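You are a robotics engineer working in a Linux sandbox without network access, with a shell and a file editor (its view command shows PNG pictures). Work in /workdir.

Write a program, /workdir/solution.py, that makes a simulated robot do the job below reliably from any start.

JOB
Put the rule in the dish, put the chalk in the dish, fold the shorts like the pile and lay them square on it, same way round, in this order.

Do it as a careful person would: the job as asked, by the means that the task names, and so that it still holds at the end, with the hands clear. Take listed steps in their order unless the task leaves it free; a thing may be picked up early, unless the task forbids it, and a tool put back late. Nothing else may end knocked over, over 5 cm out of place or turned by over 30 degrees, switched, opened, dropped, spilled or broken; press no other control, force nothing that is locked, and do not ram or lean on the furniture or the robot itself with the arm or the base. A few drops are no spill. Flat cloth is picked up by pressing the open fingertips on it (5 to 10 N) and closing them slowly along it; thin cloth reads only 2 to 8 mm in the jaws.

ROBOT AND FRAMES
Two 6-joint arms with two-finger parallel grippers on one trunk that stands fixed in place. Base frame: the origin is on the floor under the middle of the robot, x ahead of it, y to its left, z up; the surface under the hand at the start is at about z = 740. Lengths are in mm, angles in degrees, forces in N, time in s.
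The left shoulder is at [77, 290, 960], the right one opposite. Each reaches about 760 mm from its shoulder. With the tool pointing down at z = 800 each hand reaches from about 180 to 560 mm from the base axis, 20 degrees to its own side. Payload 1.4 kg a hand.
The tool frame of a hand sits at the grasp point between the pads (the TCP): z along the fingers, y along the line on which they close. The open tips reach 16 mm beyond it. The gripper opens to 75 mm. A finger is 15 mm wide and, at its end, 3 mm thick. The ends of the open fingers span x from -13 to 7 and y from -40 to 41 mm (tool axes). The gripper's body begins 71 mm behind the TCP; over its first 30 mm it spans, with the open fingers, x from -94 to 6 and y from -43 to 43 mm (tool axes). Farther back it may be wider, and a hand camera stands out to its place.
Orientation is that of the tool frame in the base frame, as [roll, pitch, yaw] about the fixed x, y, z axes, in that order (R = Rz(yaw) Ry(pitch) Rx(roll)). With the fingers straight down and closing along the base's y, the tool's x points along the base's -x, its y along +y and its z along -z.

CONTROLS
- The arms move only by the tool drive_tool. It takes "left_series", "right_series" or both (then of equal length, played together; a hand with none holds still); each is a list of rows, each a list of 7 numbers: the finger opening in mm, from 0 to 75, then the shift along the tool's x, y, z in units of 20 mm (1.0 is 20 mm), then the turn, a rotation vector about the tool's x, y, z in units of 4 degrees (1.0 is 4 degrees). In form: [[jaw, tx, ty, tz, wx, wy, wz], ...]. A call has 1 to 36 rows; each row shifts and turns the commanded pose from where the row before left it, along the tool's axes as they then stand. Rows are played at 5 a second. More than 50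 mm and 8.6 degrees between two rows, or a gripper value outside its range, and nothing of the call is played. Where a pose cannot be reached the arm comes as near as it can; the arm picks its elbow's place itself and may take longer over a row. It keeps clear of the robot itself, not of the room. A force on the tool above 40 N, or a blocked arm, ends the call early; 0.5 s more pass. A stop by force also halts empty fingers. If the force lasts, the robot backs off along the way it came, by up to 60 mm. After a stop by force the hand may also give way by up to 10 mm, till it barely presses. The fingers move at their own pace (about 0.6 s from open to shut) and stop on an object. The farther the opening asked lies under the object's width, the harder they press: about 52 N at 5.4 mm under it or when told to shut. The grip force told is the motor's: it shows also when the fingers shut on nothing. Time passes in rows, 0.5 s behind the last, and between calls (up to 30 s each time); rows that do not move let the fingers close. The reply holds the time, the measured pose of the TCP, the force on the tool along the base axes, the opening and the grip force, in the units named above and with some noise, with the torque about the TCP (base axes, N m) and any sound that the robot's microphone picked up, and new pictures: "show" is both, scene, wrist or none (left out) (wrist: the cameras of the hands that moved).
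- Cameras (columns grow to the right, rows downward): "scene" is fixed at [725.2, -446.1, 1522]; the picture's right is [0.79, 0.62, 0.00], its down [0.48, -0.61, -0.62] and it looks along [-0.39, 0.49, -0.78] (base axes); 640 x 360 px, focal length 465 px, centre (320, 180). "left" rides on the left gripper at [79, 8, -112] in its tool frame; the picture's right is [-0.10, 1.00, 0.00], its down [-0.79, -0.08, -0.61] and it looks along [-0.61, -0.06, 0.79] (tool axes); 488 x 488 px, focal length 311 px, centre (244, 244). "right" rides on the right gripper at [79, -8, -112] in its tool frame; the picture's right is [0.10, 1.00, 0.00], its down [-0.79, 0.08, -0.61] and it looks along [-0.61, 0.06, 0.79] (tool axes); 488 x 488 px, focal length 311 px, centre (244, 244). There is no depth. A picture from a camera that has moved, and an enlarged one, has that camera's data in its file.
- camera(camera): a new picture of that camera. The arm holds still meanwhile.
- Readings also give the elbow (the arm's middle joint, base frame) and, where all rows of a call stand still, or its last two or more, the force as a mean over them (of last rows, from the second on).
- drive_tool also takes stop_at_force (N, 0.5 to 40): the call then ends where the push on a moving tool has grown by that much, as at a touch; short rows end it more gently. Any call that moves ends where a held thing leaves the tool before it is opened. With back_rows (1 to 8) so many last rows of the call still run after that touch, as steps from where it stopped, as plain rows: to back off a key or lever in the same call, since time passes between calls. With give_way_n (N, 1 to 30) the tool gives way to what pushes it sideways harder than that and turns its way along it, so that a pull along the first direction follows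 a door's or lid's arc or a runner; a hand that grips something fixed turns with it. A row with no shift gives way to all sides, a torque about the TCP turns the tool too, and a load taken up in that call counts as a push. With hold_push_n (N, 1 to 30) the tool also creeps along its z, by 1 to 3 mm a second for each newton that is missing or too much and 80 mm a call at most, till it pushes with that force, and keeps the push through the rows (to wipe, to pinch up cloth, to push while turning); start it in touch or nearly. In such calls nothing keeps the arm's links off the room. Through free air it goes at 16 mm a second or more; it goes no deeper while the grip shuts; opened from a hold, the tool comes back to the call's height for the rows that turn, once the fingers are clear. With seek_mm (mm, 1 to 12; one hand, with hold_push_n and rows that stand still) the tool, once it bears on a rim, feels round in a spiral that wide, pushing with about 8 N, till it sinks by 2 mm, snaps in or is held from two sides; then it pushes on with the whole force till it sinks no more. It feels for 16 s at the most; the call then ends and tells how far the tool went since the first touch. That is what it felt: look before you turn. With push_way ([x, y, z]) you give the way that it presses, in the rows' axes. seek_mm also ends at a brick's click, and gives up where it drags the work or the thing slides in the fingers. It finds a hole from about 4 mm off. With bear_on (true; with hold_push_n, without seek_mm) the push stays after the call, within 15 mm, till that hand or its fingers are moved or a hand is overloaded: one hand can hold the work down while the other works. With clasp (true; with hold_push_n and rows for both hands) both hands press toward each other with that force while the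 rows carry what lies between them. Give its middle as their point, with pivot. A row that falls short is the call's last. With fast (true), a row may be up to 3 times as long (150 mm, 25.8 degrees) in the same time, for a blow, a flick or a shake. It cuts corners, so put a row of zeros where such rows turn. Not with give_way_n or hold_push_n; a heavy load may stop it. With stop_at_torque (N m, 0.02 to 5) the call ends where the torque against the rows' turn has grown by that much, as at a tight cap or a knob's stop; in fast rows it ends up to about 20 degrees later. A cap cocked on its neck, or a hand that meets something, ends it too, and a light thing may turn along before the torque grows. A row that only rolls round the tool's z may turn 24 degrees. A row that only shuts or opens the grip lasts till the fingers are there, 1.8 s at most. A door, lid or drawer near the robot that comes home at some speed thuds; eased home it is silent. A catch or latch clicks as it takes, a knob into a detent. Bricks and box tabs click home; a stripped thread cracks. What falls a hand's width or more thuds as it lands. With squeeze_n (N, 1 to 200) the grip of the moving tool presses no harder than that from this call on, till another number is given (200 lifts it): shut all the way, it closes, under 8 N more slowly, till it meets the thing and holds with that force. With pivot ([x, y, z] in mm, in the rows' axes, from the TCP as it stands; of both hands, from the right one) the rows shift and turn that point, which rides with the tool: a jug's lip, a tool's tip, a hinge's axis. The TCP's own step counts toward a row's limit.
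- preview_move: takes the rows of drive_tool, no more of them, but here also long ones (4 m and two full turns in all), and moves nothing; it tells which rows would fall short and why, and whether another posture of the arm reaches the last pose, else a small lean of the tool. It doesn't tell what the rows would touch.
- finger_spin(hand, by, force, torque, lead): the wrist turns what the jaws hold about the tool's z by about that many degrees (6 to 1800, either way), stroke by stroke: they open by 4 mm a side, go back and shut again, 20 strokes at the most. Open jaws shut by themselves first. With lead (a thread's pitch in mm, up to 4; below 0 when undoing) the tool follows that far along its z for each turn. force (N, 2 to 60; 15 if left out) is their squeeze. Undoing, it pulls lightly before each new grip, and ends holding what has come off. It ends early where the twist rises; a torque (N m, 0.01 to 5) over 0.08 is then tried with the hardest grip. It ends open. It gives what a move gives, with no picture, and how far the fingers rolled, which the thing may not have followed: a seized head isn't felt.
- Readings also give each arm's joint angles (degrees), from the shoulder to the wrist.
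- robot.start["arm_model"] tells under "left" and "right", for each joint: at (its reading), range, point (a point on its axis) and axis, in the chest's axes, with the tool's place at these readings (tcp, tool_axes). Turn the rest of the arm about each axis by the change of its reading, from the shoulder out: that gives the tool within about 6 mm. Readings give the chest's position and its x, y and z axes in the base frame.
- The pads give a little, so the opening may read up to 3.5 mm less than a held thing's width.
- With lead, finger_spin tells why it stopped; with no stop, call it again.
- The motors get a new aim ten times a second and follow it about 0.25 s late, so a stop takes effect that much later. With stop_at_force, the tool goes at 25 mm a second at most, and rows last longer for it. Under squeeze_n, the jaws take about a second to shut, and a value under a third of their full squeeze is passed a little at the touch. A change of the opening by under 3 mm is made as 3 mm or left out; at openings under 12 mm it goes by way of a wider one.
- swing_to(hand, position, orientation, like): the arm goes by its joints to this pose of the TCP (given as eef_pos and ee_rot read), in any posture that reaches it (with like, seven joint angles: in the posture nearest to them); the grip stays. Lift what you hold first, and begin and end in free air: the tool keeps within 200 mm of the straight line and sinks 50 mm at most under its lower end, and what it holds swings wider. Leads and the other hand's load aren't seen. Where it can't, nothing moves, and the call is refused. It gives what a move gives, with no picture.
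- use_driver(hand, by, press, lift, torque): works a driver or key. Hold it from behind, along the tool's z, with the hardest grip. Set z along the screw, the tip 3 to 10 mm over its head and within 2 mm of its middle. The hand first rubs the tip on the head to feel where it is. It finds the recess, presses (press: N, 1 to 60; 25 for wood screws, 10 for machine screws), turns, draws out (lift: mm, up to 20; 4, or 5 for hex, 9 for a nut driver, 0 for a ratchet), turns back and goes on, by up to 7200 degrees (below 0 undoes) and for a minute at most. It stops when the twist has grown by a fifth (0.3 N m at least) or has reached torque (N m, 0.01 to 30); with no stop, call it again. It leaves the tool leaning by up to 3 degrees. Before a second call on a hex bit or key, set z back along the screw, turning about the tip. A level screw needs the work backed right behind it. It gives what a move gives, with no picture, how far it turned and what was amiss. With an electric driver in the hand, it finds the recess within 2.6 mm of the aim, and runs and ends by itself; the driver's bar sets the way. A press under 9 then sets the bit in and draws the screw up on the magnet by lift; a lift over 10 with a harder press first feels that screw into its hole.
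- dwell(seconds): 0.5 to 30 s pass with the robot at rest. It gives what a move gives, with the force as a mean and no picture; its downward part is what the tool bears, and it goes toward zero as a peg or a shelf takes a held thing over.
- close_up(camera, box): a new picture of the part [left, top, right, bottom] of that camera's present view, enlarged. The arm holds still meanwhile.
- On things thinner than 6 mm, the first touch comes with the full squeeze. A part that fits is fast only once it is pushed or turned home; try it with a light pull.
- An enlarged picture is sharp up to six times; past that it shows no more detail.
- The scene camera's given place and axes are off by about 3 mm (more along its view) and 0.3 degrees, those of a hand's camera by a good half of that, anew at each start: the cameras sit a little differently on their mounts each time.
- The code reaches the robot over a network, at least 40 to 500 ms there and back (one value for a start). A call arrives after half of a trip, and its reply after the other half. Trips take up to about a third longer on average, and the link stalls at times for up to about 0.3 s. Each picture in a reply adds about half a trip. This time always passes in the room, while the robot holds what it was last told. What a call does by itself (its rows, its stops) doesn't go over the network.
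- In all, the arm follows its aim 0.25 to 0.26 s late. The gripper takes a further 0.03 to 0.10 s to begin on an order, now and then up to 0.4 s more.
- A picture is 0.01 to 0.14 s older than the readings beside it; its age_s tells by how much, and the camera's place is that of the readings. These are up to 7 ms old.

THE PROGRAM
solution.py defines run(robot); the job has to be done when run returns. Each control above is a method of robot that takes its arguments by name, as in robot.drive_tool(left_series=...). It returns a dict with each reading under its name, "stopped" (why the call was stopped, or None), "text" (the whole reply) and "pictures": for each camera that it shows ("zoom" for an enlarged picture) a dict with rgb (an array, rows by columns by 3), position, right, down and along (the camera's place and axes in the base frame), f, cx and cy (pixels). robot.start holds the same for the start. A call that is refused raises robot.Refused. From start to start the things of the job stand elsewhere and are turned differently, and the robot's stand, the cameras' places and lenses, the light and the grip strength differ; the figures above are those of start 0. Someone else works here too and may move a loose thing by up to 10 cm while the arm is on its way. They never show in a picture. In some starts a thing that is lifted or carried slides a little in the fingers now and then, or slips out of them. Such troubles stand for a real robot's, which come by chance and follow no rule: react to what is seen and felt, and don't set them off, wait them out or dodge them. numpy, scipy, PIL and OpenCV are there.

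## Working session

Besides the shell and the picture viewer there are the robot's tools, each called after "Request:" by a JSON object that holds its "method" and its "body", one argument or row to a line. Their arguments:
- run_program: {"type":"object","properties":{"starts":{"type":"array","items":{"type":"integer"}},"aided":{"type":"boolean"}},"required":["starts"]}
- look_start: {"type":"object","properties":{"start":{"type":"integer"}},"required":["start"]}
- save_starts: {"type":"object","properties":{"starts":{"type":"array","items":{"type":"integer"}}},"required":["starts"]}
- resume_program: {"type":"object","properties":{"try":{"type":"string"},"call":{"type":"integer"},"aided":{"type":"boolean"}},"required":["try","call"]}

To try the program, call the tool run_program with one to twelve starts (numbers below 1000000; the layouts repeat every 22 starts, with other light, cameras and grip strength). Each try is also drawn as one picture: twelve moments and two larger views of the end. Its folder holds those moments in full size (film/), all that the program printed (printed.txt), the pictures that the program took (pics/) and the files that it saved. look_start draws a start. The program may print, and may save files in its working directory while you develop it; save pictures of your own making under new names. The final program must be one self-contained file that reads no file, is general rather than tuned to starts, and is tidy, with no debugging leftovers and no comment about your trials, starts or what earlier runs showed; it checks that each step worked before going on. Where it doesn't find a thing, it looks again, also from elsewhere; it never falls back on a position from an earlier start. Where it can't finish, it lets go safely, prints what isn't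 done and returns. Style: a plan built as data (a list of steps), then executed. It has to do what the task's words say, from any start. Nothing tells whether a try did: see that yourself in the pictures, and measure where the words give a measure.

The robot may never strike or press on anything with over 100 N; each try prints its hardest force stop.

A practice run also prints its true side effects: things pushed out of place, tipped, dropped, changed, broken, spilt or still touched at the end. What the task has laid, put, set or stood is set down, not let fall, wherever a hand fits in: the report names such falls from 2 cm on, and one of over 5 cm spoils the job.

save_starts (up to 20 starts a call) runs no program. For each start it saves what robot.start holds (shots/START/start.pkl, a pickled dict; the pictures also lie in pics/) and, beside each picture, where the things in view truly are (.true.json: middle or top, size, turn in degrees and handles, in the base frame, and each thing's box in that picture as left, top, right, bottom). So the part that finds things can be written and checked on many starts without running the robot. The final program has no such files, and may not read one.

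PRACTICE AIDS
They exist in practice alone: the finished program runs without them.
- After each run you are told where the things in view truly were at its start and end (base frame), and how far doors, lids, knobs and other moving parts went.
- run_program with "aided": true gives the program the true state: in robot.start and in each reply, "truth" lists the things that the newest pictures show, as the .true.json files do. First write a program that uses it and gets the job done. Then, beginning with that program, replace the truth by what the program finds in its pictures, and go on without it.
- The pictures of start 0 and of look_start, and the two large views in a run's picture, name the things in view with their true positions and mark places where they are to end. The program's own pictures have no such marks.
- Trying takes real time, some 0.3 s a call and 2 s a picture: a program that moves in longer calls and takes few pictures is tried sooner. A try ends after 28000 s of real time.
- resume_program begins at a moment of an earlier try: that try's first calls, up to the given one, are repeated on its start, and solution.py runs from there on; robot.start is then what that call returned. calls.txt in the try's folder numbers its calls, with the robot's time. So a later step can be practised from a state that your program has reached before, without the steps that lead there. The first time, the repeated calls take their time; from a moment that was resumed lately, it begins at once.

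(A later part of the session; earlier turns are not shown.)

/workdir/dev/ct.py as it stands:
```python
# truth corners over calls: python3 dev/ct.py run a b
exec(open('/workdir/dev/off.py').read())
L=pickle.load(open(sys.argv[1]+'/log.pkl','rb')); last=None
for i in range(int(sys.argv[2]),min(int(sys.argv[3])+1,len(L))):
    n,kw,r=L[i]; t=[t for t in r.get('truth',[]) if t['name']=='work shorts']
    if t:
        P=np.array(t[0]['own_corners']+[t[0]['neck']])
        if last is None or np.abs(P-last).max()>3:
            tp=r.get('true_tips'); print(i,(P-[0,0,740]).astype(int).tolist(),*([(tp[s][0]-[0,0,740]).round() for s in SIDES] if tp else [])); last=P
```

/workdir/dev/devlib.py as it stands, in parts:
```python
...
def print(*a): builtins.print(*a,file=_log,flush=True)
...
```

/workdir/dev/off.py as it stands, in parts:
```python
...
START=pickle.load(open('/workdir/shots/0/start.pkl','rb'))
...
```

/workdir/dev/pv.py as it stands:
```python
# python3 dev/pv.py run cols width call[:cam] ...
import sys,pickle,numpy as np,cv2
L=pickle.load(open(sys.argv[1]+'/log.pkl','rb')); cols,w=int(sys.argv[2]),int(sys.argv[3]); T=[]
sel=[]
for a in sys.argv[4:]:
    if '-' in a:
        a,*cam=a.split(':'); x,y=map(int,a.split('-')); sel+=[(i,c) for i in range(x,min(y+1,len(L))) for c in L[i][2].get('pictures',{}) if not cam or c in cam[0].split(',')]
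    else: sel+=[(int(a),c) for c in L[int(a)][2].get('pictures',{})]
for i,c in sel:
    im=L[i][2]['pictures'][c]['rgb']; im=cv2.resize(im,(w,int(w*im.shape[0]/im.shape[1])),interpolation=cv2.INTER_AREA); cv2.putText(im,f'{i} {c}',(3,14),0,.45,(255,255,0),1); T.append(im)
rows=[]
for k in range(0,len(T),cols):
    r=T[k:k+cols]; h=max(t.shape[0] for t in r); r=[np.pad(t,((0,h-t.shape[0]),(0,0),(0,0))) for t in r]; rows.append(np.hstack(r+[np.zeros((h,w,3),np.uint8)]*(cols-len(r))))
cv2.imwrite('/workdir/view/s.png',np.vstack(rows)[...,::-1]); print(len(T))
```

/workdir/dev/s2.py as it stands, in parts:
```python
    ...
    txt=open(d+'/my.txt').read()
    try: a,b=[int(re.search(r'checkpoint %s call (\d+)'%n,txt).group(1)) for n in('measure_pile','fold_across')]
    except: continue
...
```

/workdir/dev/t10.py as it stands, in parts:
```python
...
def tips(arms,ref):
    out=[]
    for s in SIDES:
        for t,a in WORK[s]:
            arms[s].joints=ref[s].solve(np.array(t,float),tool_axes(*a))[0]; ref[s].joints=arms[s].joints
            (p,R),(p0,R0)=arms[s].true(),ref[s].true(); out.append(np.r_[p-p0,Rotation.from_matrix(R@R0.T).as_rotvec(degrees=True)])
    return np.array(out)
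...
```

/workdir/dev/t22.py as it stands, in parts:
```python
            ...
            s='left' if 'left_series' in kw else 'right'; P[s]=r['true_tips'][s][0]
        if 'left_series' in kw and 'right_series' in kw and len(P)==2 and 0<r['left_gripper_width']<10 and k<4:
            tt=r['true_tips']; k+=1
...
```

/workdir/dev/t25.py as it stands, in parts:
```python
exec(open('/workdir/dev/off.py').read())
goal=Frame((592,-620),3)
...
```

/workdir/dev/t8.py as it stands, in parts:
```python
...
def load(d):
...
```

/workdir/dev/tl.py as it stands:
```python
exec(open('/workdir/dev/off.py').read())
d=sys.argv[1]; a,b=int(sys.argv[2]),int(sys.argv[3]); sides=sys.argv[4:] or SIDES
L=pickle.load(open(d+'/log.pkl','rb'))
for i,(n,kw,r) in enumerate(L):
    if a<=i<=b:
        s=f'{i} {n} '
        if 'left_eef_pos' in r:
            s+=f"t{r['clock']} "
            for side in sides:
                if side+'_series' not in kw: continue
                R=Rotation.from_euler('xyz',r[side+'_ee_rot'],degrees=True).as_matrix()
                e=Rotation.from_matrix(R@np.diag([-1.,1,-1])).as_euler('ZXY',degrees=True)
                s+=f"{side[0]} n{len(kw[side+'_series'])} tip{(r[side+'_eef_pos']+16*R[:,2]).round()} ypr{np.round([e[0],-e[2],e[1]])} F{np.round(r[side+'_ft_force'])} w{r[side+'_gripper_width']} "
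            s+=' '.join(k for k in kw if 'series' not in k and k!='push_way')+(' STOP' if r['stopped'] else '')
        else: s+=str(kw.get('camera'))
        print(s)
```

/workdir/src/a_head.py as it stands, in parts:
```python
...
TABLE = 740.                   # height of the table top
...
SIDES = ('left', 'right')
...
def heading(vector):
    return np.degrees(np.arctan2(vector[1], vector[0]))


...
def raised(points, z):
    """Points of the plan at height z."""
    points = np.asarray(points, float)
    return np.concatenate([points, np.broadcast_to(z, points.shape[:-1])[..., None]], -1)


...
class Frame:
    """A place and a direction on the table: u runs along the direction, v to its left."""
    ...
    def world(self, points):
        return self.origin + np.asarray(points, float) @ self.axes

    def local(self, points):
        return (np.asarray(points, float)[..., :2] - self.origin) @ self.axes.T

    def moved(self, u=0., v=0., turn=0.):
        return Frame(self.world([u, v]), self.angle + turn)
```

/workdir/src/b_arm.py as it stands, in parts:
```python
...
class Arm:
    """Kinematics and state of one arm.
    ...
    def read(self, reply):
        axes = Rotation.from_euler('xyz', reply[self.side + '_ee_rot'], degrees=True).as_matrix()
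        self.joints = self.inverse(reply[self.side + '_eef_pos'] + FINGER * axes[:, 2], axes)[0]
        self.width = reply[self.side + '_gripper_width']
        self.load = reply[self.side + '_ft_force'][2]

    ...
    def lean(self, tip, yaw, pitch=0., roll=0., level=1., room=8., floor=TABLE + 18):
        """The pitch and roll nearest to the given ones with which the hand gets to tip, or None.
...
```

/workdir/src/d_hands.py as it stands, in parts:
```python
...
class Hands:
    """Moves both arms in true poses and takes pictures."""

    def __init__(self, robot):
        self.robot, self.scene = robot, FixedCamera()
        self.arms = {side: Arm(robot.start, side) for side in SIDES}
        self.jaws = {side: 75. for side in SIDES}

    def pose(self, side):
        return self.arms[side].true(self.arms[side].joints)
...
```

View /workdir/runs/040_start18/film.png

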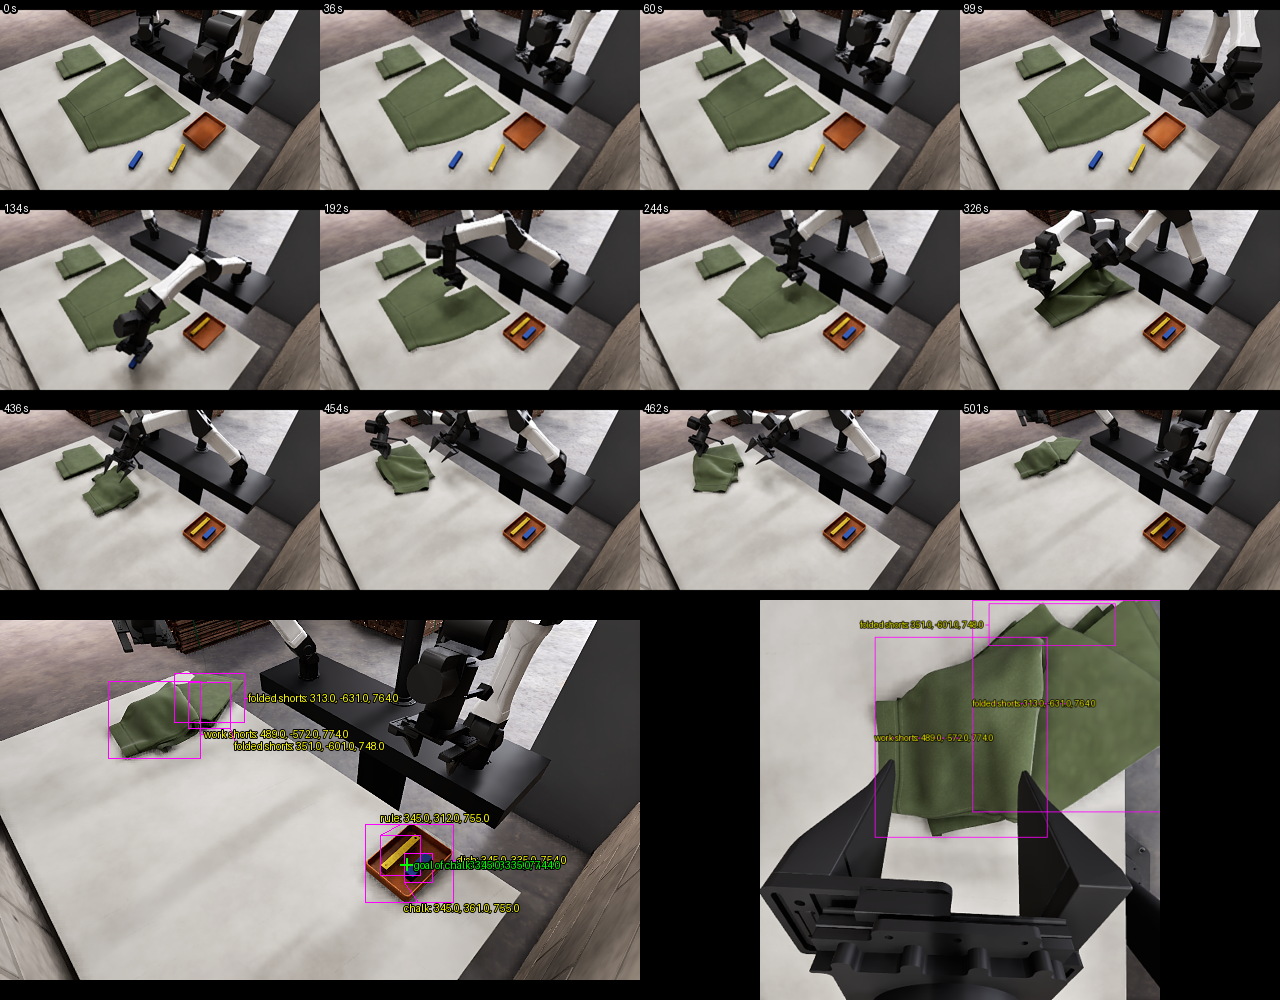

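```bash
cd /workdir && cat > dev/t26.py <<'E'
exec(open('/workdir/dev/off.py').read())
arms={s:Arm(START,s) for s in SIDES}; a=arms['right']
for hd in (22,27,32,37):
  out=[]
  for yaw in (-5,0,5,10,15,25):
    for d in range(760,500,-4):
        tip=raised(Frame(a.base,hd).world([d,0]),758); l=a.lean(tip,yaw,30,-2,level=30.,floor=TABLE+28)
        if l and l[1]<=0: out.append((yaw,d,int(l[0]))); break
  print(hd,out)
L=pickle.load(open('/workdir/runs/040_start9/log.pkl','rb'))
for i in (204,208,209,212):
    print(i,L[i][2]['text'].replace('\n',' | ')[:900]); print(np.round(L[i][1].get('right_series',[]),2))
E
python3 dev/t26.py; python3 dev/pv.py runs/040_start9 3 480 206 207 210 211
```

```text
22 [(-5, 668, 48), (0, 676, 48), (5, 680, 48), (10, 684, 48), (15, 688, 48), (25, 688, 48)]
27 [(-5, 664, 48), (0, 668, 48), (5, 676, 48), (10, 680, 48), (15, 684, 48), (25, 688, 48)]
32 [(-5, 652, 48), (0, 664, 48), (5, 668, 48), (10, 676, 48), (15, 680, 48), (25, 688, 48)]
37 [(-5, 644, 48), (0, 652, 48), (5, 664, 48), (10, 668, 48), (15, 676, 48), (25, 684, 48)]
204 clock: 334.9 | left_eef_pos: [479.3, -140.1, 933.7] | left_ee_rot: [146.2, -33.5, 39.9] | left_ft_force: [-1.8, 2.4, 1.3] | left_moment: [0.0, 0.1, 0.03] | left_gripper_width: 75.0 | left_grasp_force: 0.0 | left_joint angles: [58.2, 51.8, 0.0, 60.5, 32.6, 122.1, -102.7] | left_elbow: [180.1, 106.9, 1123.1] | right_eef_pos: [534.0, -559.3, 855.4] | right_ee_rot: [123.8, 18.3, 121.6] | right_ft_force: [-3.9, 6.2, 1.3] | right_moment: [-0.06, 0.0, -0.1] | right_gripper_width: 9.0 | right_grasp_force: 17.1 | right_joint angles: [-43.4, 51.7, 0.0, 77.2, 15.1, 40.7, 22.2] | right_elbow: [225.1, -455.9, 1124.0] | right joints allow a turn about the tool's z of: [90.0, -140.0] | chest position: [-0.1, -0.1, 959.8] | chest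 axes: [[1.0, 0.0, 0.0], [0.0, 1.0, 0.0], [0.0, 0.0, 1.0]]
[[ 0.  -1.   0.1  0.1 -0.1  0.4 -0.3]
 [ 0.  -1.   0.1  0.  -0.1  0.4 -0.3]
 [ 0.  -0.8 -0.  -0.2 -0.   0.3 -0.2]
 [ 0.  -0.8 -0.1 -0.2 -0.   0.3 -0.2]]
208 clock: 338.4 | left_eef_pos: [455.5, -170.4, 932.8] | left_ee_rot: [138.5, -31.5, 43.2] | left_ft_force: [1.0, -1.4, 1.1] | left_moment: [0.07, 0.12, -0.06] | left_gripper_width: 75.0 | left_grasp_force: 0.1 | left_joint angles: [62.0, 51.7, 0.0, 63.8, 24.5, 123.5, -99.5] | left_elbow: [166.8, 98.9, 1124.2] | right_eef_pos: [550.1, -629.6, 858.1] | right_ee_rot: [124.4, 19.3, 124.5] | right_ft_force: [-1.8, 2.6, 1.4] | right_moment: [-0.06, 0.02, -0.05] | right_gripper_width: 9.0 | right_grasp_force: 17.3 | right_joint angles: [-47.4, 76.6, 0.0, 26.1, 47.8, 37.8, 12.6] | right_elbow: [246.9, -503.9, 1021.0] | right joints allow a turn about the tool's z of: [100.0, -130.0] | chest position: [-0.1, -0.1, 959.8] | chest axes: [[1.0, 0.0, 0.0], [0.0, 1.0, 0.0], [0.0, 0.0, 1.0]]
[[ 0.  -1.  -0.2  0.1 -0.1  0.4 -0.3]
 [ 0.  -0.5 -0.3 -0.2  0.   0.1 -0. ]
 [ 0.  -0.5 -0.3 -0.2  0.   0.1 -0. ]
 [ 0.  -0.5 -0.3 -0.2  0.   0.  -0. ]
 [ 0.  -0.5 -0.3 -0.2  0.   0.  -0. ]]
209 clock: 339.6 | left_eef_pos: [435.7, -211.9, 945.8] | left_ee_rot: [134.7, -35.8, 40.6] | left_ft_force: [-2.0, 5.3, 0.4] | left_moment: [0.02, 0.06, -0.01] | left_gripper_width: 75.0 | left_grasp_force: 0.0 | left_joint angles: [65.8, 55.0, 0.0, 58.7, 21.5, 126.6, -104.4] | left_elbow: [156.9, 84.2, 1110.9] | right_eef_pos: [546.2, -624.2, 855.5] | right_ee_rot: [124.3, 17.3, 124.8] | right_ft_force: [-3.6, 6.4, 0.9] | right_moment: [-0.06, 0.0, -0.04] | right_gripper_width: 9.0 | right_grasp_force: 17.4 | right_joint angles: [-47.4, 76.7, 0.0, 26.4, 49.6, 37.3, 12.4] | right_elbow: [247.9, -504.0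, 1021.1] | left joints allow a turn about the tool's z of: [10.0, -220.0] | chest position: [-0.1, -0.1, 959.8] | chest axes: [[1.0, 0.0, 0.0], [0.0, 1.0, 0.0], [0.0, 0.0, 1.0]]
[]
212 clock: 341.4 | left_eef_pos: [435.9, -212.3, 947.1] | left_ee_rot: [134.3, -35.9, 40.8] | left_ft_force: [-0.7, -0.3, 0.6] | left_moment: [-0.02, -0.01, -0.03] | left_gripper_width: 75.0 | left_grasp_force: 0.0 | left_joint angles: [65.9, 55.0, 0.0, 58.8, 21.1, 126.7, -104.6] | left_elbow: [156.9, 84.2, 1110.9] | right_eef_pos: [535.7, -612.6, 829.8] | right_ee_rot: [125.3, 11.8, 125.0] | right_ft_force: [4.7, -6.0, -2.4] | right_moment: [0.05, 0.02, 0.04] | right_gripper_width: 9.0 | right_grasp_force: 16.3 | right_joint angles: [-47.3, 77.7, 0.0, 29.4, 51.0, 37.5, 12.4] | right_elbow: [249.1, -504.1, 1015.9] | right joints allow a turn about the tool's z of: [100.0, -130.0] | chest position: [-0.1, -0.1, 959.8] | chest axes: [[1.0, 0.0, 0.0], [0.0, 1.0, 0.0], [0.0, 0.0, 1.0]] | stops so far: 1, the hardest at 40 N | stopped in row 1 (right hand): the force on the tool passed its limit 
[[ 0.  -0.6 -0.2 -0.1  0.1 -0.8 -0. ]
 [ 0.  -0.6 -0.2 -0.1  0.1 -0.8 -0. ]
 [ 0.  -0.6 -0.6 -0.6  0.2 -0.5  0.3]
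 [ 0.  -0.6 -0.6 -0.6  0.2 -0.5  0.3]]
4
```

View /workdir/runs/040_start9/film.png

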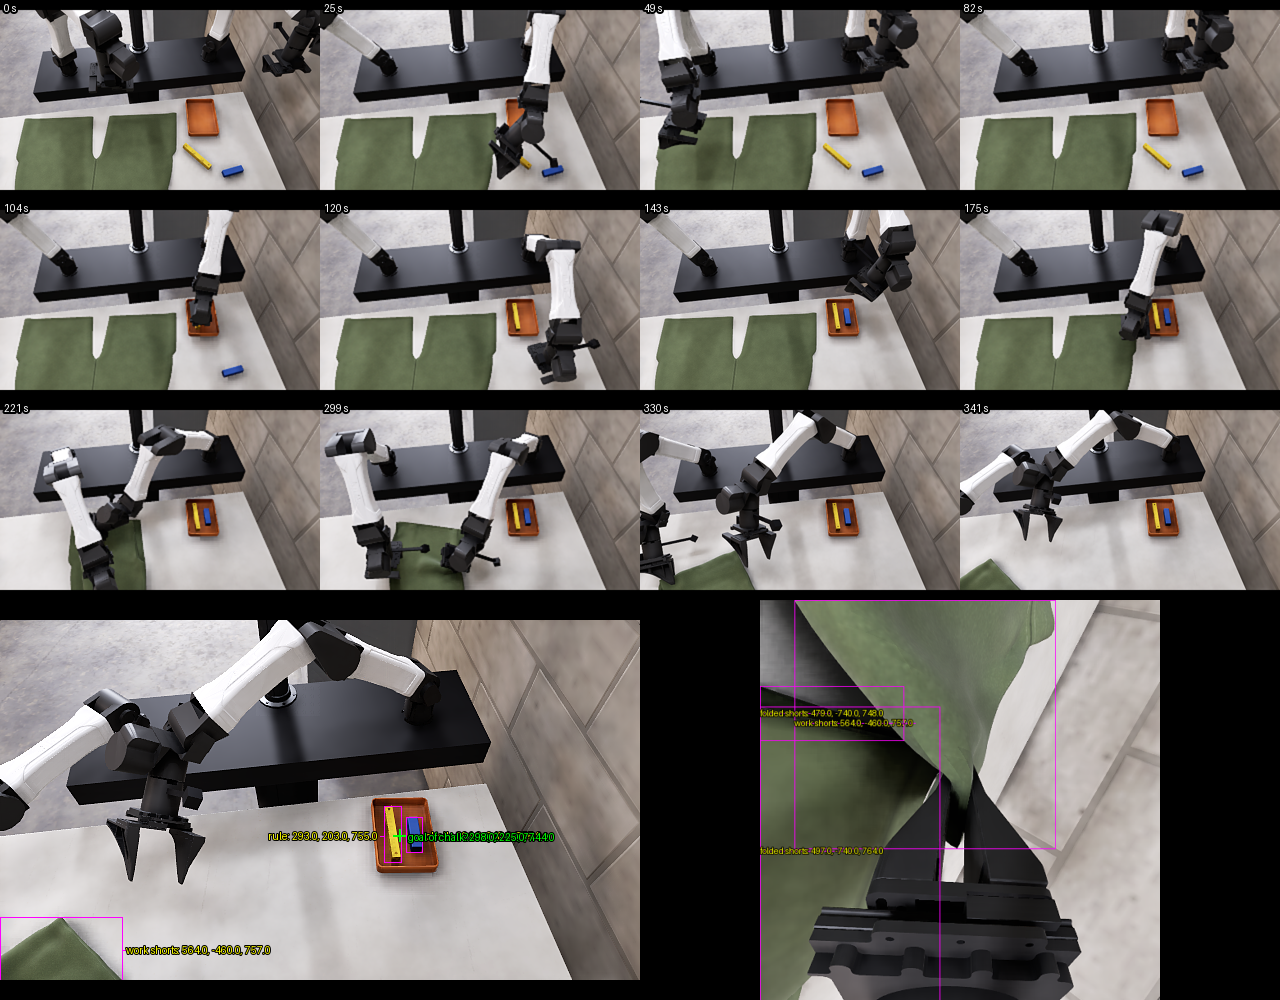

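```bash
cd /workdir && cat > dev/t27.py <<'E'
exec(open('/workdir/dev/off.py').read())
import re
def own(r):
    t=[t for t in r.get('truth',[]) if t['name']=='work shorts']
    return np.array(t[0]['own_corners']+[t[0]['neck']]) if t else None
def I(a): return np.round(a).astype(int).tolist()
def right_frame(P):
    f=Frame(P[1,:2],heading(P[2]-P[1])-heading([478,120])); return f.moved(186,317)
for d in sorted(glob.glob('/workdir/runs/%s_start*'%sys.argv[1])):
    L=pickle.load(open(d+'/log.pkl','rb')); txt=open(d+'/my.txt').read()
    a=int(re.search(r'checkpoint make_room call (\d+)',txt)[1]); m=re.search(r'checkpoint fold_lengthwise call (\d+)',txt)
    if not m: continue
    b=int(m[1]); P=None; out=[]; pin={}; k=0
    tr=re.findall(r'track (\d+) F\(445.0 -28.0 -5.0\) -> F\((\S+) (\S+) (\S+)\)',txt)[0]; ti=int(tr[0]); tf=Frame(list(map(float,tr[1:3])),float(tr[3]))
    for i in range(a-3,b+1):
        n,kw,r=L[i]; Q=own(r); P=P if Q is None else Q
        if 'squeeze_n' in kw and 'hold_push_n' in kw:
            s='left' if 'left_series' in kw else 'right'; pin[s]=(r[s+'_gripper_width'])
        if i==ti: f0=right_frame(P); e=(I(tf.local(f0.origin)),round(f0.angle-tf.angle,1))
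        if i>ti and 'left_series' in kw and kw['left_series'][-1][0]==0: f1=right_frame(P); tips={s:I(np.r_[f1.local(r['true_tips'][s][0]),r['true_tips'][s][0][2]-740]) for s in SIDES}; c1=I(f1.local(P[[0,3]]))
    f2=right_frame(P)
    print(d.split('t')[-1].rjust(3),'w',list(pin.values()),'track err',e,'slid',I(f0.local(f1.origin)),round(f1.angle-f0.angle,1),I(f1.local(f2.origin)),round(f2.angle-f1.angle,1),'tips',*tips.values(),'held',c1,'end',I(f2.local(P[[0,3,4]])))
E
python3 dev/t27.py 040; python3 dev/t27.py 039
```

```text
  0 w [4.2, 6.7] track err ([0, 2], 0.3) slid [10, -7] -0.9 [0, 0] -0.3 tips [-147, -258, 17] [218, -168, 14] held [[-175, -230], [275, -152]] end [[-178, -302], [283, -182], [291, 1]]
 12 w [11.9, 4.4] track err ([3, 2], 0.1) slid [1, 0] 0.1 [-1, 0] -0.0 tips [-142, -260, 15] [220, -177, 18] held [[-179, -235], [284, -150]] end [[-173, -320], [293, -202], [291, -9]]
 13 w [3.9, 4.8] track err ([6, 0], 0.5) slid [19, -13] -3.4 [2, -1] 0.1 tips [-145, -256, 16] [182, -131, 11] held [[-157, -226], [262, -93]] end [[-162, -263], [282, -169], [290, 1]]
 15 w [4.0, 4.1] track err ([-1, 1], 0.1) slid [13, -5] -1.4 [-2, 1] 0.4 tips [-143, -261, 16] [218, -166, 14] held [[-162, -234], [279, -153]] end [[-167, -324], [271, -221], [291, -26]]
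 18 w [3.1, 3.4] track err ([113, 53], -17.6) slid [3, -15] 0.4 [-8, 4] 1.2 tips [-146, -356, 16] [169, -174, 11] held [[-177, -339], [239, -186]] end [[-183, -354], [255, -192], [222, -15]]
 19 w [7.6, 4.6] track err ([-3, 0], 0.2) slid [9, -2] -0.9 [-1, 0] -0.1 tips [-137, -261, 19] [223, -170, 17] held [[-167, -239], [277, -139]] end [[-166, -328], [287, -211], [291, -18]]
 21 w [8.2, 4.0] track err ([4, -1], -0.5) slid [9, -5] -1.4 [-1, 0] 0.1 tips [-142, -260, 17] [220, -163, 11] held [[-166, -240], [276, -161]] end [[-162, -318], [284, -199], [292, -7]]
 46 w [12.4, 4.4] track err ([1, 3], 0.4) slid [12, -3] -1.4 [0, 0] 0.0 tips [-145, -263, 16] [219, -170, 14] held [[-163, -237], [272, -128]] end [[-176, -289], [289, -188], [292, -3]]
  5 w [6.8, 4.1] track err ([-8, 3], 0.8) slid [8, -2] -0.5 [-1, 0] 0.1 tips [-139, -262, 19] [226, -178, 14] held [[-191, -238], [270, -169]] end [[-185, -300], [277, -186], [291, -6]]
  6 w [7.6, 4.0] track err ([-2, 2], -0.1) slid [13, -9] -1.5 [-1, -1] 0.1 tips [-138, -257, 17] [216, -166, 12] held [[-160, -233], [270, -161]] end [[-164, -308], [278, -186], [290, -3]]
  8 w [8.1, 3.3] track err ([1, 2], 0.5) slid [11, -14] -0.7 [-1, 0] 0.1 tips [-150, -247, 17] [186, -178, 12] held [[-166, -218], [282, -175]] end [[-173, -290], [283, -179], [289, 0]]
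  9 w [3.9, 7.8] track err ([2, 0], 0.9) slid [12, -3] -1.9 [-1, -1] -0.2 tips [-147, -260, 17] [210, -171, 11] held [[-182, -247], [284, -152]] end [[-175, -312], [291, -193], [291, -3]]
 10 w [4.6, 4.4] track err ([1, 1], -0.2) slid [4, -4] -0.5 [-2, 0] -0.3 tips [-136, -259, 16] [222, -170, 16] held [[-162, -232], [285, -172]] end [[-164, -315], [287, -188], [292, 0]]
 12 w [11.2, 4.4] track err ([-2, 5], 0.8) slid [1, 0] -0.2 [-1, -1] 0.1 tips [-139, -262, 16] [226, -180, 17] held [[-178, -249], [293, -172]] end [[-173, -310], [291, -204], [291, -9]]
 13 w [3.4, 4.2] track err ([7, -1], -0.1) slid [3, 0] -0.7 [-3, 0] -0.6 tips [-136, -264, 17] [194, -163, 17] held [[-146, -231], [281, -177]] end [[-157, -307], [281, -187], [289, 0]]
 16 w [7.8, 3.5] track err ([4, 1], -0.1) slid [2, -3] -0.8 [-1, 2] -0.0 tips [-141, -262, 17] [225, -170, 14] held [[-155, -231], [276, -162]] end [[-168, -308], [284, -191], [293, -4]]
 18 w [3.7, 6.2] track err ([4, 0], 0.1) slid [23, -16] -4.1 [-8, 0] 0.9 tips [-92, -251, 17] [179, -145, 12] held [[-119, -228], [215, -113]] end [[-80, -242], [245, -179], [288, -12]]
 19 w [3.8, 4.2] track err ([-1, -2], -0.2) slid [1, 0] -0.3 [-2, 0] -0.0 tips [-133, -261, 16] [229, -173, 17] held [[-152, -229], [276, -140]] end [[-173, -319], [286, -204], [292, -12]]
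 21 w [2.9, 4.6] track err ([5, -2], -0.8) slid [12, -4] -1.4 [17, -13] -5.2 tips [-109, -263, 20] [198, -177, -5] held [[-130, -238], [261, -181]] end [[-146, -267], [262, -207], [289, -15]]
  3 w [4.6, 3.5] track err ([4, 3], 0.0) slid [4, -2] -0.8 [0, 0] -0.1 tips [-145, -263, 17] [221, -173, 18] held [[-174, -242], [279, -158]] end [[-173, -305], [288, -188], [291, 0]]
 46 w [3.6, 4.4] track err ([3, 1], -0.2) slid [6, -2] -1.8 [-1, 0] -0.3 tips [-134, -265, 17] [224, -167, 15] held [[-150, -232], [286, -166]] end [[-164, -307], [286, -186], [291, 0]]
  5 w [7.5, 3.7] track err ([-7, 1], 0.3) slid [4, -2] -0.5 [-1, 1] -0.0 tips [-134, -259, 18] [231, -173, 15] held [[-185, -231], [275, -135]] end [[-182, -293], [285, -189], [289, -2]]
  6 w [8.0, 4.2] track err ([2, 1], -0.4) slid [9, -6] -2.5 [-1, 1] 0.0 tips [-137, -264, 13] [227, -158, 12] held [[-178, -267], [284, -170]] end [[-162, -314], [286, -189], [291, -2]]
  8 w [12.1, 3.1] track err ([7, -1], -0.1) slid [30, -20] -6.3 [-1, 2] 0.6 tips [-160, -257, 13] [177, -139, 12] held [[-154, -262], [255, -78]] end [[-162, -276], [250, -75], [294, -4]]
```

```bash
cd /workdir && cut -c1-230 runs/040_start13/my.txt | sed -n 7,32p; python3 dev/tl.py runs/040_start13 165 210; python3 dev/ct.py runs/040_start13 165 210; python3 dev/pv.py runs/040_start13 4 400 165-210
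```

```text
== checkpoint put_in_dish call 105 clock 178.4 real 138
   track 117 F(462.9 -207.2 -4.9) -> F(462.0 -206.4 -5.0) sd [0.3 0.3 0.1] z 743.8 truth [[-182, 319], [-182, -316], [297, -197], [297, 196], [298, 1]]
   track 117 F(462.0 -206.4 -5.0) -> F(461.4 -206.5 -5.1) sd [4.  2.  0.9] z 744.0 truth [[-181, 319], [-181, -316], [298, -197], [297, 197], [299, 2]]
   track 117 F(462.0 -206.4 -5.0) -> F(461.7 -206.9 -5.1) sd [1.8 1.3 0.4] z 744.0 truth [[-182, 319], [-181, -316], [298, -196], [297, 197], [298, 3]]
   need 20 47.4 {'left': Grip(along=np.float64(-130.8014252965379), frame=F(461.4 -206.5 -5.1)), 'right': Grip(along=np.float64(168.5733828456265), frame=F(461.7 -206.9 -5.1))}
   track 136 F(462.0 -206.4 -5.0) -> F(453.3 -203.8 -3.5) sd [0.4 0.3 0.1] z 739.9 truth [[-174, 323], [-181, -314], [295, -196], [295, 188], [293, 2]]
   track 136 F(453.3 -203.8 -3.5) -> F(446.4 -207.6 -5.6) sd [2.2 1.  0.5] z 743.8 truth [[-179, 321], [-163, -316], [309, -181], [294, 203], [299, 17]]
   track 136 F(453.3 -203.8 -3.5) -> F(445.5 -211.0 -4.4) sd [1.8 1.4 0.4] z 744.0 truth [[-172, 328], [-169, -309], [305, -184], [299, 200], [300, 14]]
   need -16 49.2 {'left': Grip(along=np.float64(-130.8014252965379), frame=F(446.4 -207.6 -5.6)), 'right': Grip(along=np.float64(204.5733828456265), frame=F(445.5 -211.0 -4.4))}
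make_room F(453.3 -203.8 -3.5) None
== checkpoint make_room call 139 clock 258.7 real 252
   track 141 F(446.4 -207.6 -5.6) -> F(446.7 -207.3 -5.7) sd [1.4 0.8 0.3] z 743.9 truth [[-181, 320], [-163, -317], [309, -181], [293, 204], [299, 17]]
   track 151 F(445.5 -211.0 -4.4) -> F(442.5 -198.3 -4.7) sd [4.1 3.4 0.8] z 743.8 truth [[-140, 317], [-162, -322], [302, -190], [300, 198], [300, 8]]
  ! call 152 None ['right hand out of reach, approached as far as the arm can: row 4 (row 4: the arm would meet the other arm; short by 23.0 mm and 0.0 degrees)']
  ! call 153 None ['right hand out of reach, approached as far as the arm can: row 1 (row 1: the arm would meet the other arm; short by 21.0 mm and 1.0 degrees)']
  ! call 154 None ['right hand out of reach, approached as far as the arm can: row 1 (row 1: the arm would meet the other arm; short by 22.0 mm and 0.0 degrees)']
  ! call 155 None ["right hand out of reach, approached as far as the arm can: row 1 (row 1: the arm would meet the robot's body; short by 0.0 mm and 0.0 degrees)"]
  ! call 157 None ['right hand out of reach, approached as far as the arm can: row 1 (row 1: the arm would meet the other arm; short by 17.0 mm and 0.0 degrees)']
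   track 159 F(442.5 -198.3 -4.7) -> F(441.3 -193.5 -5.0) sd [4.  3.4 0.8] z 743.9 truth [[-139, 310], [-158, -328], [305, -193], [301, 196], [302, 4]]
  ! call 160 None ['right hand out of reach, approached as far as the arm can: row 3 (row 3: the arm would meet the other arm; short by 23.0 mm and 0.0 degrees)']
  ! call 161 None ['right hand out of reach, approached as far as the arm can: row 1 (row 1: the arm would meet the other arm; short by 28.0 mm and 0.0 degrees)']
  ! call 162 None ['right hand out of reach, approached as far as the arm can: row 1 (row 1: the arm would meet the other arm; short by 28.0 mm and 0.0 degrees)']
  ! call 163 None ["right hand out of reach, approached as far as the arm can: row 1 (row 1: the arm would meet the robot's body; short by 0.0 mm and 0.0 degrees)"]
  ! call 165 None ['right hand out of reach, approached as far as the arm can: row 1 (row 1: the arm would meet the other arm; short by 14.0 mm and 0.0 degrees)']
   track 167 F(441.3 -193.5 -5.0) -> F(439.4 -192.6 -5.2) sd [4.1 3.5 0.8] z 743.9 truth [[-138, 309], [-155, -329], [307, -192], [302, 196], [303, 4]]
  ! call 168 None ['right hand out of reach, approached as far as the arm can: row 3 (row 3: the arm would meet the other arm; short by 23.0 mm and 0.0 degrees)']
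165 drive_tool t298.6 r n5 tip[632.  20. 827.] ypr[-6. 51.  0.] F[ 9.  7. -2.] w56.0 
166 drive_tool t300.0 r n1 tip[625.  20. 867.] ypr[-6. 52.  2.] F[ 1.  0. -2.] w75.0 
167 camera right
168 drive_tool t301.8 r n7 tip[636.  16. 826.] ypr[-7. 52.  1.] F[-8. -5.  1.] w66.1 
169 drive_tool t302.7 r n6 tip[636.  17. 826.] ypr[-7. 52.  1.] F[-9. -5.  1.] w66.1 
170 drive_tool t303.6 r n6 tip[636.  17. 826.] ypr[-7. 52.  1.] F[-7. -5.  1.] w66.1 
171 drive_tool t304.6 r n3 tip[636.  17. 825.] ypr[-7. 52.  1.] F[2. 1. 2.] w66.1 hold_push_n
172 drive_tool t306.1 r n4 tip[636.  17. 825.] ypr[-7. 52.  1.] F[1. 0. 2.] w66.1 
173 drive_tool t307.0 r n5 tip[629.  17. 825.] ypr[-7. 51.  1.] F[ 9.  6. -1.] w66.1 
174 drive_tool t308.2 r n2 tip[632.  12. 869.] ypr[-7. 51.  2.] F[ 0. -0. -2.] w75.0 
175 camera right
176 drive_tool t309.9 r n7 tip[639.   7. 807.] ypr[-7. 50.  0.] F[-9. -6.  1.] w75.0 
177 drive_tool t310.8 r n5 tip[641.   8. 807.] ypr[-7. 50.  1.] F[-9. -6.  1.] w75.0 
178 drive_tool t311.7 r n5 tip[641.   8. 807.] ypr[-7. 50.  1.] F[-9. -6.  1.] w75.0 
179 drive_tool t312.7 r n3 tip[641.   8. 807.] ypr[-7. 50.  1.] F[-7. -5.  1.] w75.0 hold_push_n
180 drive_tool t314.2 r n4 tip[641.   8. 807.] ypr[-7. 50.  1.] F[-7. -5.  1.] w75.0 
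181 drive_tool t315.5 r n5 tip[610.  15. 863.] ypr[-6. 50.  1.] F[ 1.  0. -3.] w75.0 
182 drive_tool t316.4 r n1 tip[628.  -4. 873.] ypr[-7. 49.  1.] F[-7. -5. -0.] w75.0 
183 camera right
184 drive_tool t319.0 r n7 tip[648. -16. 776.] ypr[-7. 47. -0.] F[3. 2. 0.] w75.0 
185 drive_tool t320.5 r n4 tip[654. -11. 777.] ypr[-7. 48.  1.] F[-10.  -6.   2.] w75.0 
186 drive_tool t322.0 r n4 tip[649. -13. 770.] ypr[-7. 47.  0.] F[4. 3. 0.] w75.0 
187 drive_tool t323.6 r n3 tip[649. -13. 763.] ypr[-7. 47.  0.] F[-7. -5.  2.] w75.0 hold_push_n
188 drive_tool t324.9 r n3 tip[653. -11. 758.] ypr[-7. 48.  1.] F[-8. -6.  5.] w75.0 hold_push_n
189 drive_tool t326.2 r n3 tip[656.  -9. 757.] ypr[-7. 48.  1.] F[-9. -5.  8.] w75.0 hold_push_n
190 drive_tool t332.7 r n5 tip[664.  -5. 756.] ypr[-7. 51.  2.] F[-4.  0. 10.] w4.8 squeeze_n hold_push_n
191 drive_tool t334.1 r n3 tip[652. -11. 761.] ypr[-7. 48. -0.] F[ 8.  6. -1.] w4.8 
192 drive_tool t336.9 l n10 tip[344. 152. 977.] ypr[-13.  12. -46.] F[ 4. -1. -3.] w3.9 r n10 tip[645.  84. 883.] ypr[22. 56.  2.] F[-1.  0.  2.] w4.8 
193 drive_tool t340.7 l n15 tip[ 301. -165.  907.] ypr[-18.  16. -66.] F[-1.  4. -0.] w3.9 r n15 tip[ 632. -119.  827.] ypr[21. 30. -5.] F[-7. -2.  1.] w4.8 
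194 camera left
195 camera right
196 camera scene
197 drive_tool t345.1 l n13 tip[ 316. -297.  778.] ypr[-14.  19. -65.] F[3. 7. 3.] w3.9 r n13 tip[ 647. -171.  759.] ypr[ 15.  39. -26.] F[-3.  2. 11.] w5.0 
198 drive_tool t346.7 l n4 tip[ 316. -298.  778.] ypr[-14.  19. -65.] F[2. 7. 4.] w3.9 r n4 tip[ 649. -174.  761.] ypr[ 12.  43. -28.] F[-3.  2. 10.] w5.0 
199 drive_tool t348.2 l n4 tip[ 309. -295.  776.] ypr[-12.  18. -65.] F[ 9. -1. -2.] w3.9 r n4 tip[ 647. -173.  763.] ypr[ 12.  42. -28.] F[-11.  -3.   6.] w5.0 
200 drive_tool t349.8 l n4 tip[ 303. -295.  776.] ypr[-12.  18. -65.] F[10. -2. -4.] w3.9 r n4 tip[ 645. -172.  764.] ypr[ 12.  40. -28.] F[-11.  -5.   5.] w4.8 
201 drive_tool t351.3 l n4 tip[ 276. -295.  798.] ypr[-12.  13. -65.] F[ 1. -3. -3.] w29.7 r n4 tip[ 660. -161.  783.] ypr[ 12.  44. -26.] F[-1.  0. -2.] w29.7 
202 drive_tool t352.9 l n4 tip[ 287. -296.  805.] ypr[-11.  13. -66.] F[-3.  4.  2.] w29.7 r n4 tip[ 654. -166.  783.] ypr[ 12.  43. -26.] F[ 7.  3. -2.] w29.7 
203 drive_tool t354.4 l n4 tip[ 292. -296.  803.] ypr[-11.  13. -66.] F[-4.  4.  3.] w29.7 r n4 tip[ 653. -167.  785.] ypr[ 12.  43. -26.] F[ 7.  4. -3.] w29.7 
204 drive_tool t357.2 l n10 tip[ 290. -373.  826.] ypr[-13.  13. -66.] F[-0.  2. -2.] w29.7 r n10 tip[ 656. -248.  819.] ypr[ 10.  45. -26.] F[ 6.  1. -2.] w29.7 
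205 drive_tool t358.9 l n5 tip[ 293. -322.  926.] ypr[-10.  12. -66.] F[ 3. -6. -2.] w29.7 r n5 tip[ 615. -237.  931.] ypr[ 12.  45. -26.] F[ 0. -0. -2.] w29.7 
206 drive_tool t363.7 l n20 tip[ 298.  299. 1000.] ypr[-2. 16.  1.] F[ 2. -1.  3.] w75.0 r n20 tip[ 270. -603.  992.] ypr[-51.  16.  -4.] F[ 1. -2. -1.] w75.0 
207 close_up scene
208 drive_tool t364.9 l n1 tip[296. 300. 999.] ypr[-2. 16.  1.] F[ 3. -1.  1.] w75.0 
209 drive_tool t367.9 r n10 tip[ 348. -299.  935.] ypr[-90. -19.  -5.] F[ 4. -2.  0.] w75.0 
210 camera right
165 [[330, 128, 19], [255, -506, 5], [728, -412, 5], [758, -25, 10], [742, -216, 2]] [348.  95.  19.] [631.   6.  73.]
188 [[330, 129, 19], [253, -502, 4], [727, -412, 5], [760, -24, 9], [743, -216, 2]] [348.  95.  19.] [650. -24.   4.]
189 [[331, 130, 19], [251, -496, 4], [727, -413, 5], [763, -23, 9], [744, -216, 2]] [349.  96.  19.] [653. -22.   3.]
190 [[338, 129, 17], [264, -474, 4], [748, -382, 5], [754, 11, 8], [759, -184, 2]] [354.  95.  18.] [662. -18.   1.]
191 [[334, 131, 19], [264, -474, 4], [749, -381, 5], [737, 12, 7], [757, -181, 2]] [350.  97.  19.] [649. -25.   7.]
192 [[325, 176, 213], [260, -342, 4], [738, -229, 5], [701, 132, 99], [740, -30, 7]] [340. 153. 240.] [645.  70. 126.]
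193 [[288, -140, 123], [260, -339, 4], [739, -226, 5], [690, -77, 33], [740, -29, 9]] [ 302. -158.  154.] [ 627. -129.   77.]
197 [[305, -256, 8], [265, -343, 2], [750, -247, 5], [723, -146, 33], [749, -50, 9]] [ 319. -285.   17.] [ 643. -181.    7.]
198 [[306, -257, 8], [266, -344, 2], [751, -251, 5], [726, -149, 32], [752, -54, 9]] [ 319. -286.   18.] [ 645. -184.    7.]
199 [[302, -253, 8], [264, -342, 3], [750, -254, 5], [725, -149, 30], [754, -57, 10]] [ 312. -283.   15.] [ 644. -183.   10.]
200 [[297, -252, 9], [261, -341, 2], [748, -256, 5], [724, -150, 29], [754, -60, 11]] [ 306. -283.   16.] [ 642. -182.   11.]
201 [[287, -278, 17], [264, -343, 3], [751, -257, 5], [733, -153, 45], [761, -59, 4]] [ 279. -284.   37.] [ 657. -171.   29.]
204 [[292, -289, 28], [264, -343, 2], [750, -257, 5], [742, -229, 33], [761, -59, 4]] [ 294. -362.   64.] [ 652. -255.   65.]
8
```

View /workdir/view/s.png

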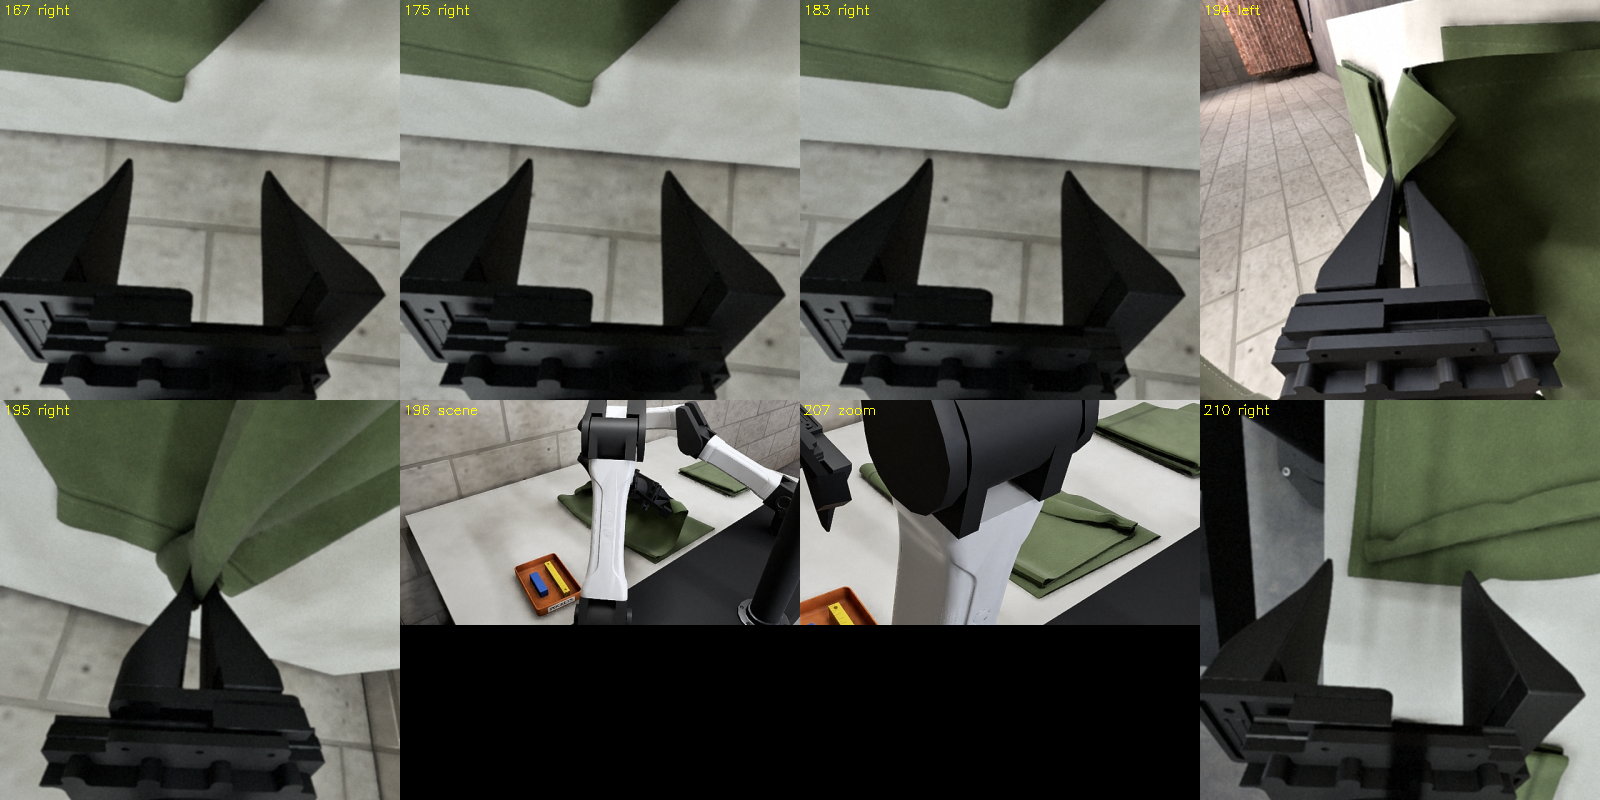

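```bash
cd /workdir && cat > dev/s1.py <<'E'
# python3 dev/s1.py run tag offsets : pictures after a checkpoint for all starts
import sys,pickle,glob,re,numpy as np,cv2
T=[]; offs=list(map(int,sys.argv[4:])); w=int(sys.argv[3])
for d in sorted(glob.glob('/workdir/runs/%s_start*'%sys.argv[1])):
    m=re.search(r'checkpoint %s call (\d+)'%sys.argv[2],open(d+'/my.txt').read())
    if not m: continue
    L=pickle.load(open(d+'/log.pkl','rb')); b=int(m[1])
    after=[i for i in range(b,len(L)) if L[i][2].get('pictures')]; before=[i for i in range(b) if L[i][2].get('pictures')]
    for o in offs:
        try: i=after[o-1] if o>0 else before[o]
        except IndexError: T.append(np.zeros((w,w,3),np.uint8)); continue
        im=list(L[i][2]['pictures'].values())[0]['rgb']; im=cv2.resize(im,(w,int(w*im.shape[0]/im.shape[1])),interpolation=cv2.INTER_AREA); im=np.pad(im,((0,w-im.shape[0]),(0,0),(0,0)))
        cv2.putText(im,f"{d.split('start')[-1]}:{i}",(3,14),0,.5,(255,255,0),1); T.append(im)
cols=max(1600//w//len(offs),1)*len(offs)
T+=[np.zeros((w,w,3),np.uint8)]*(-len(T)%cols)
cv2.imwrite('/workdir/view/s.png',np.vstack([np.hstack(T[k:k+cols]) for k in range(0,len(T),cols)])[...,::-1])
E
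python3 dev/s1.py 040 fold_lengthwise 266 1 2
```

```text
(no output)
```

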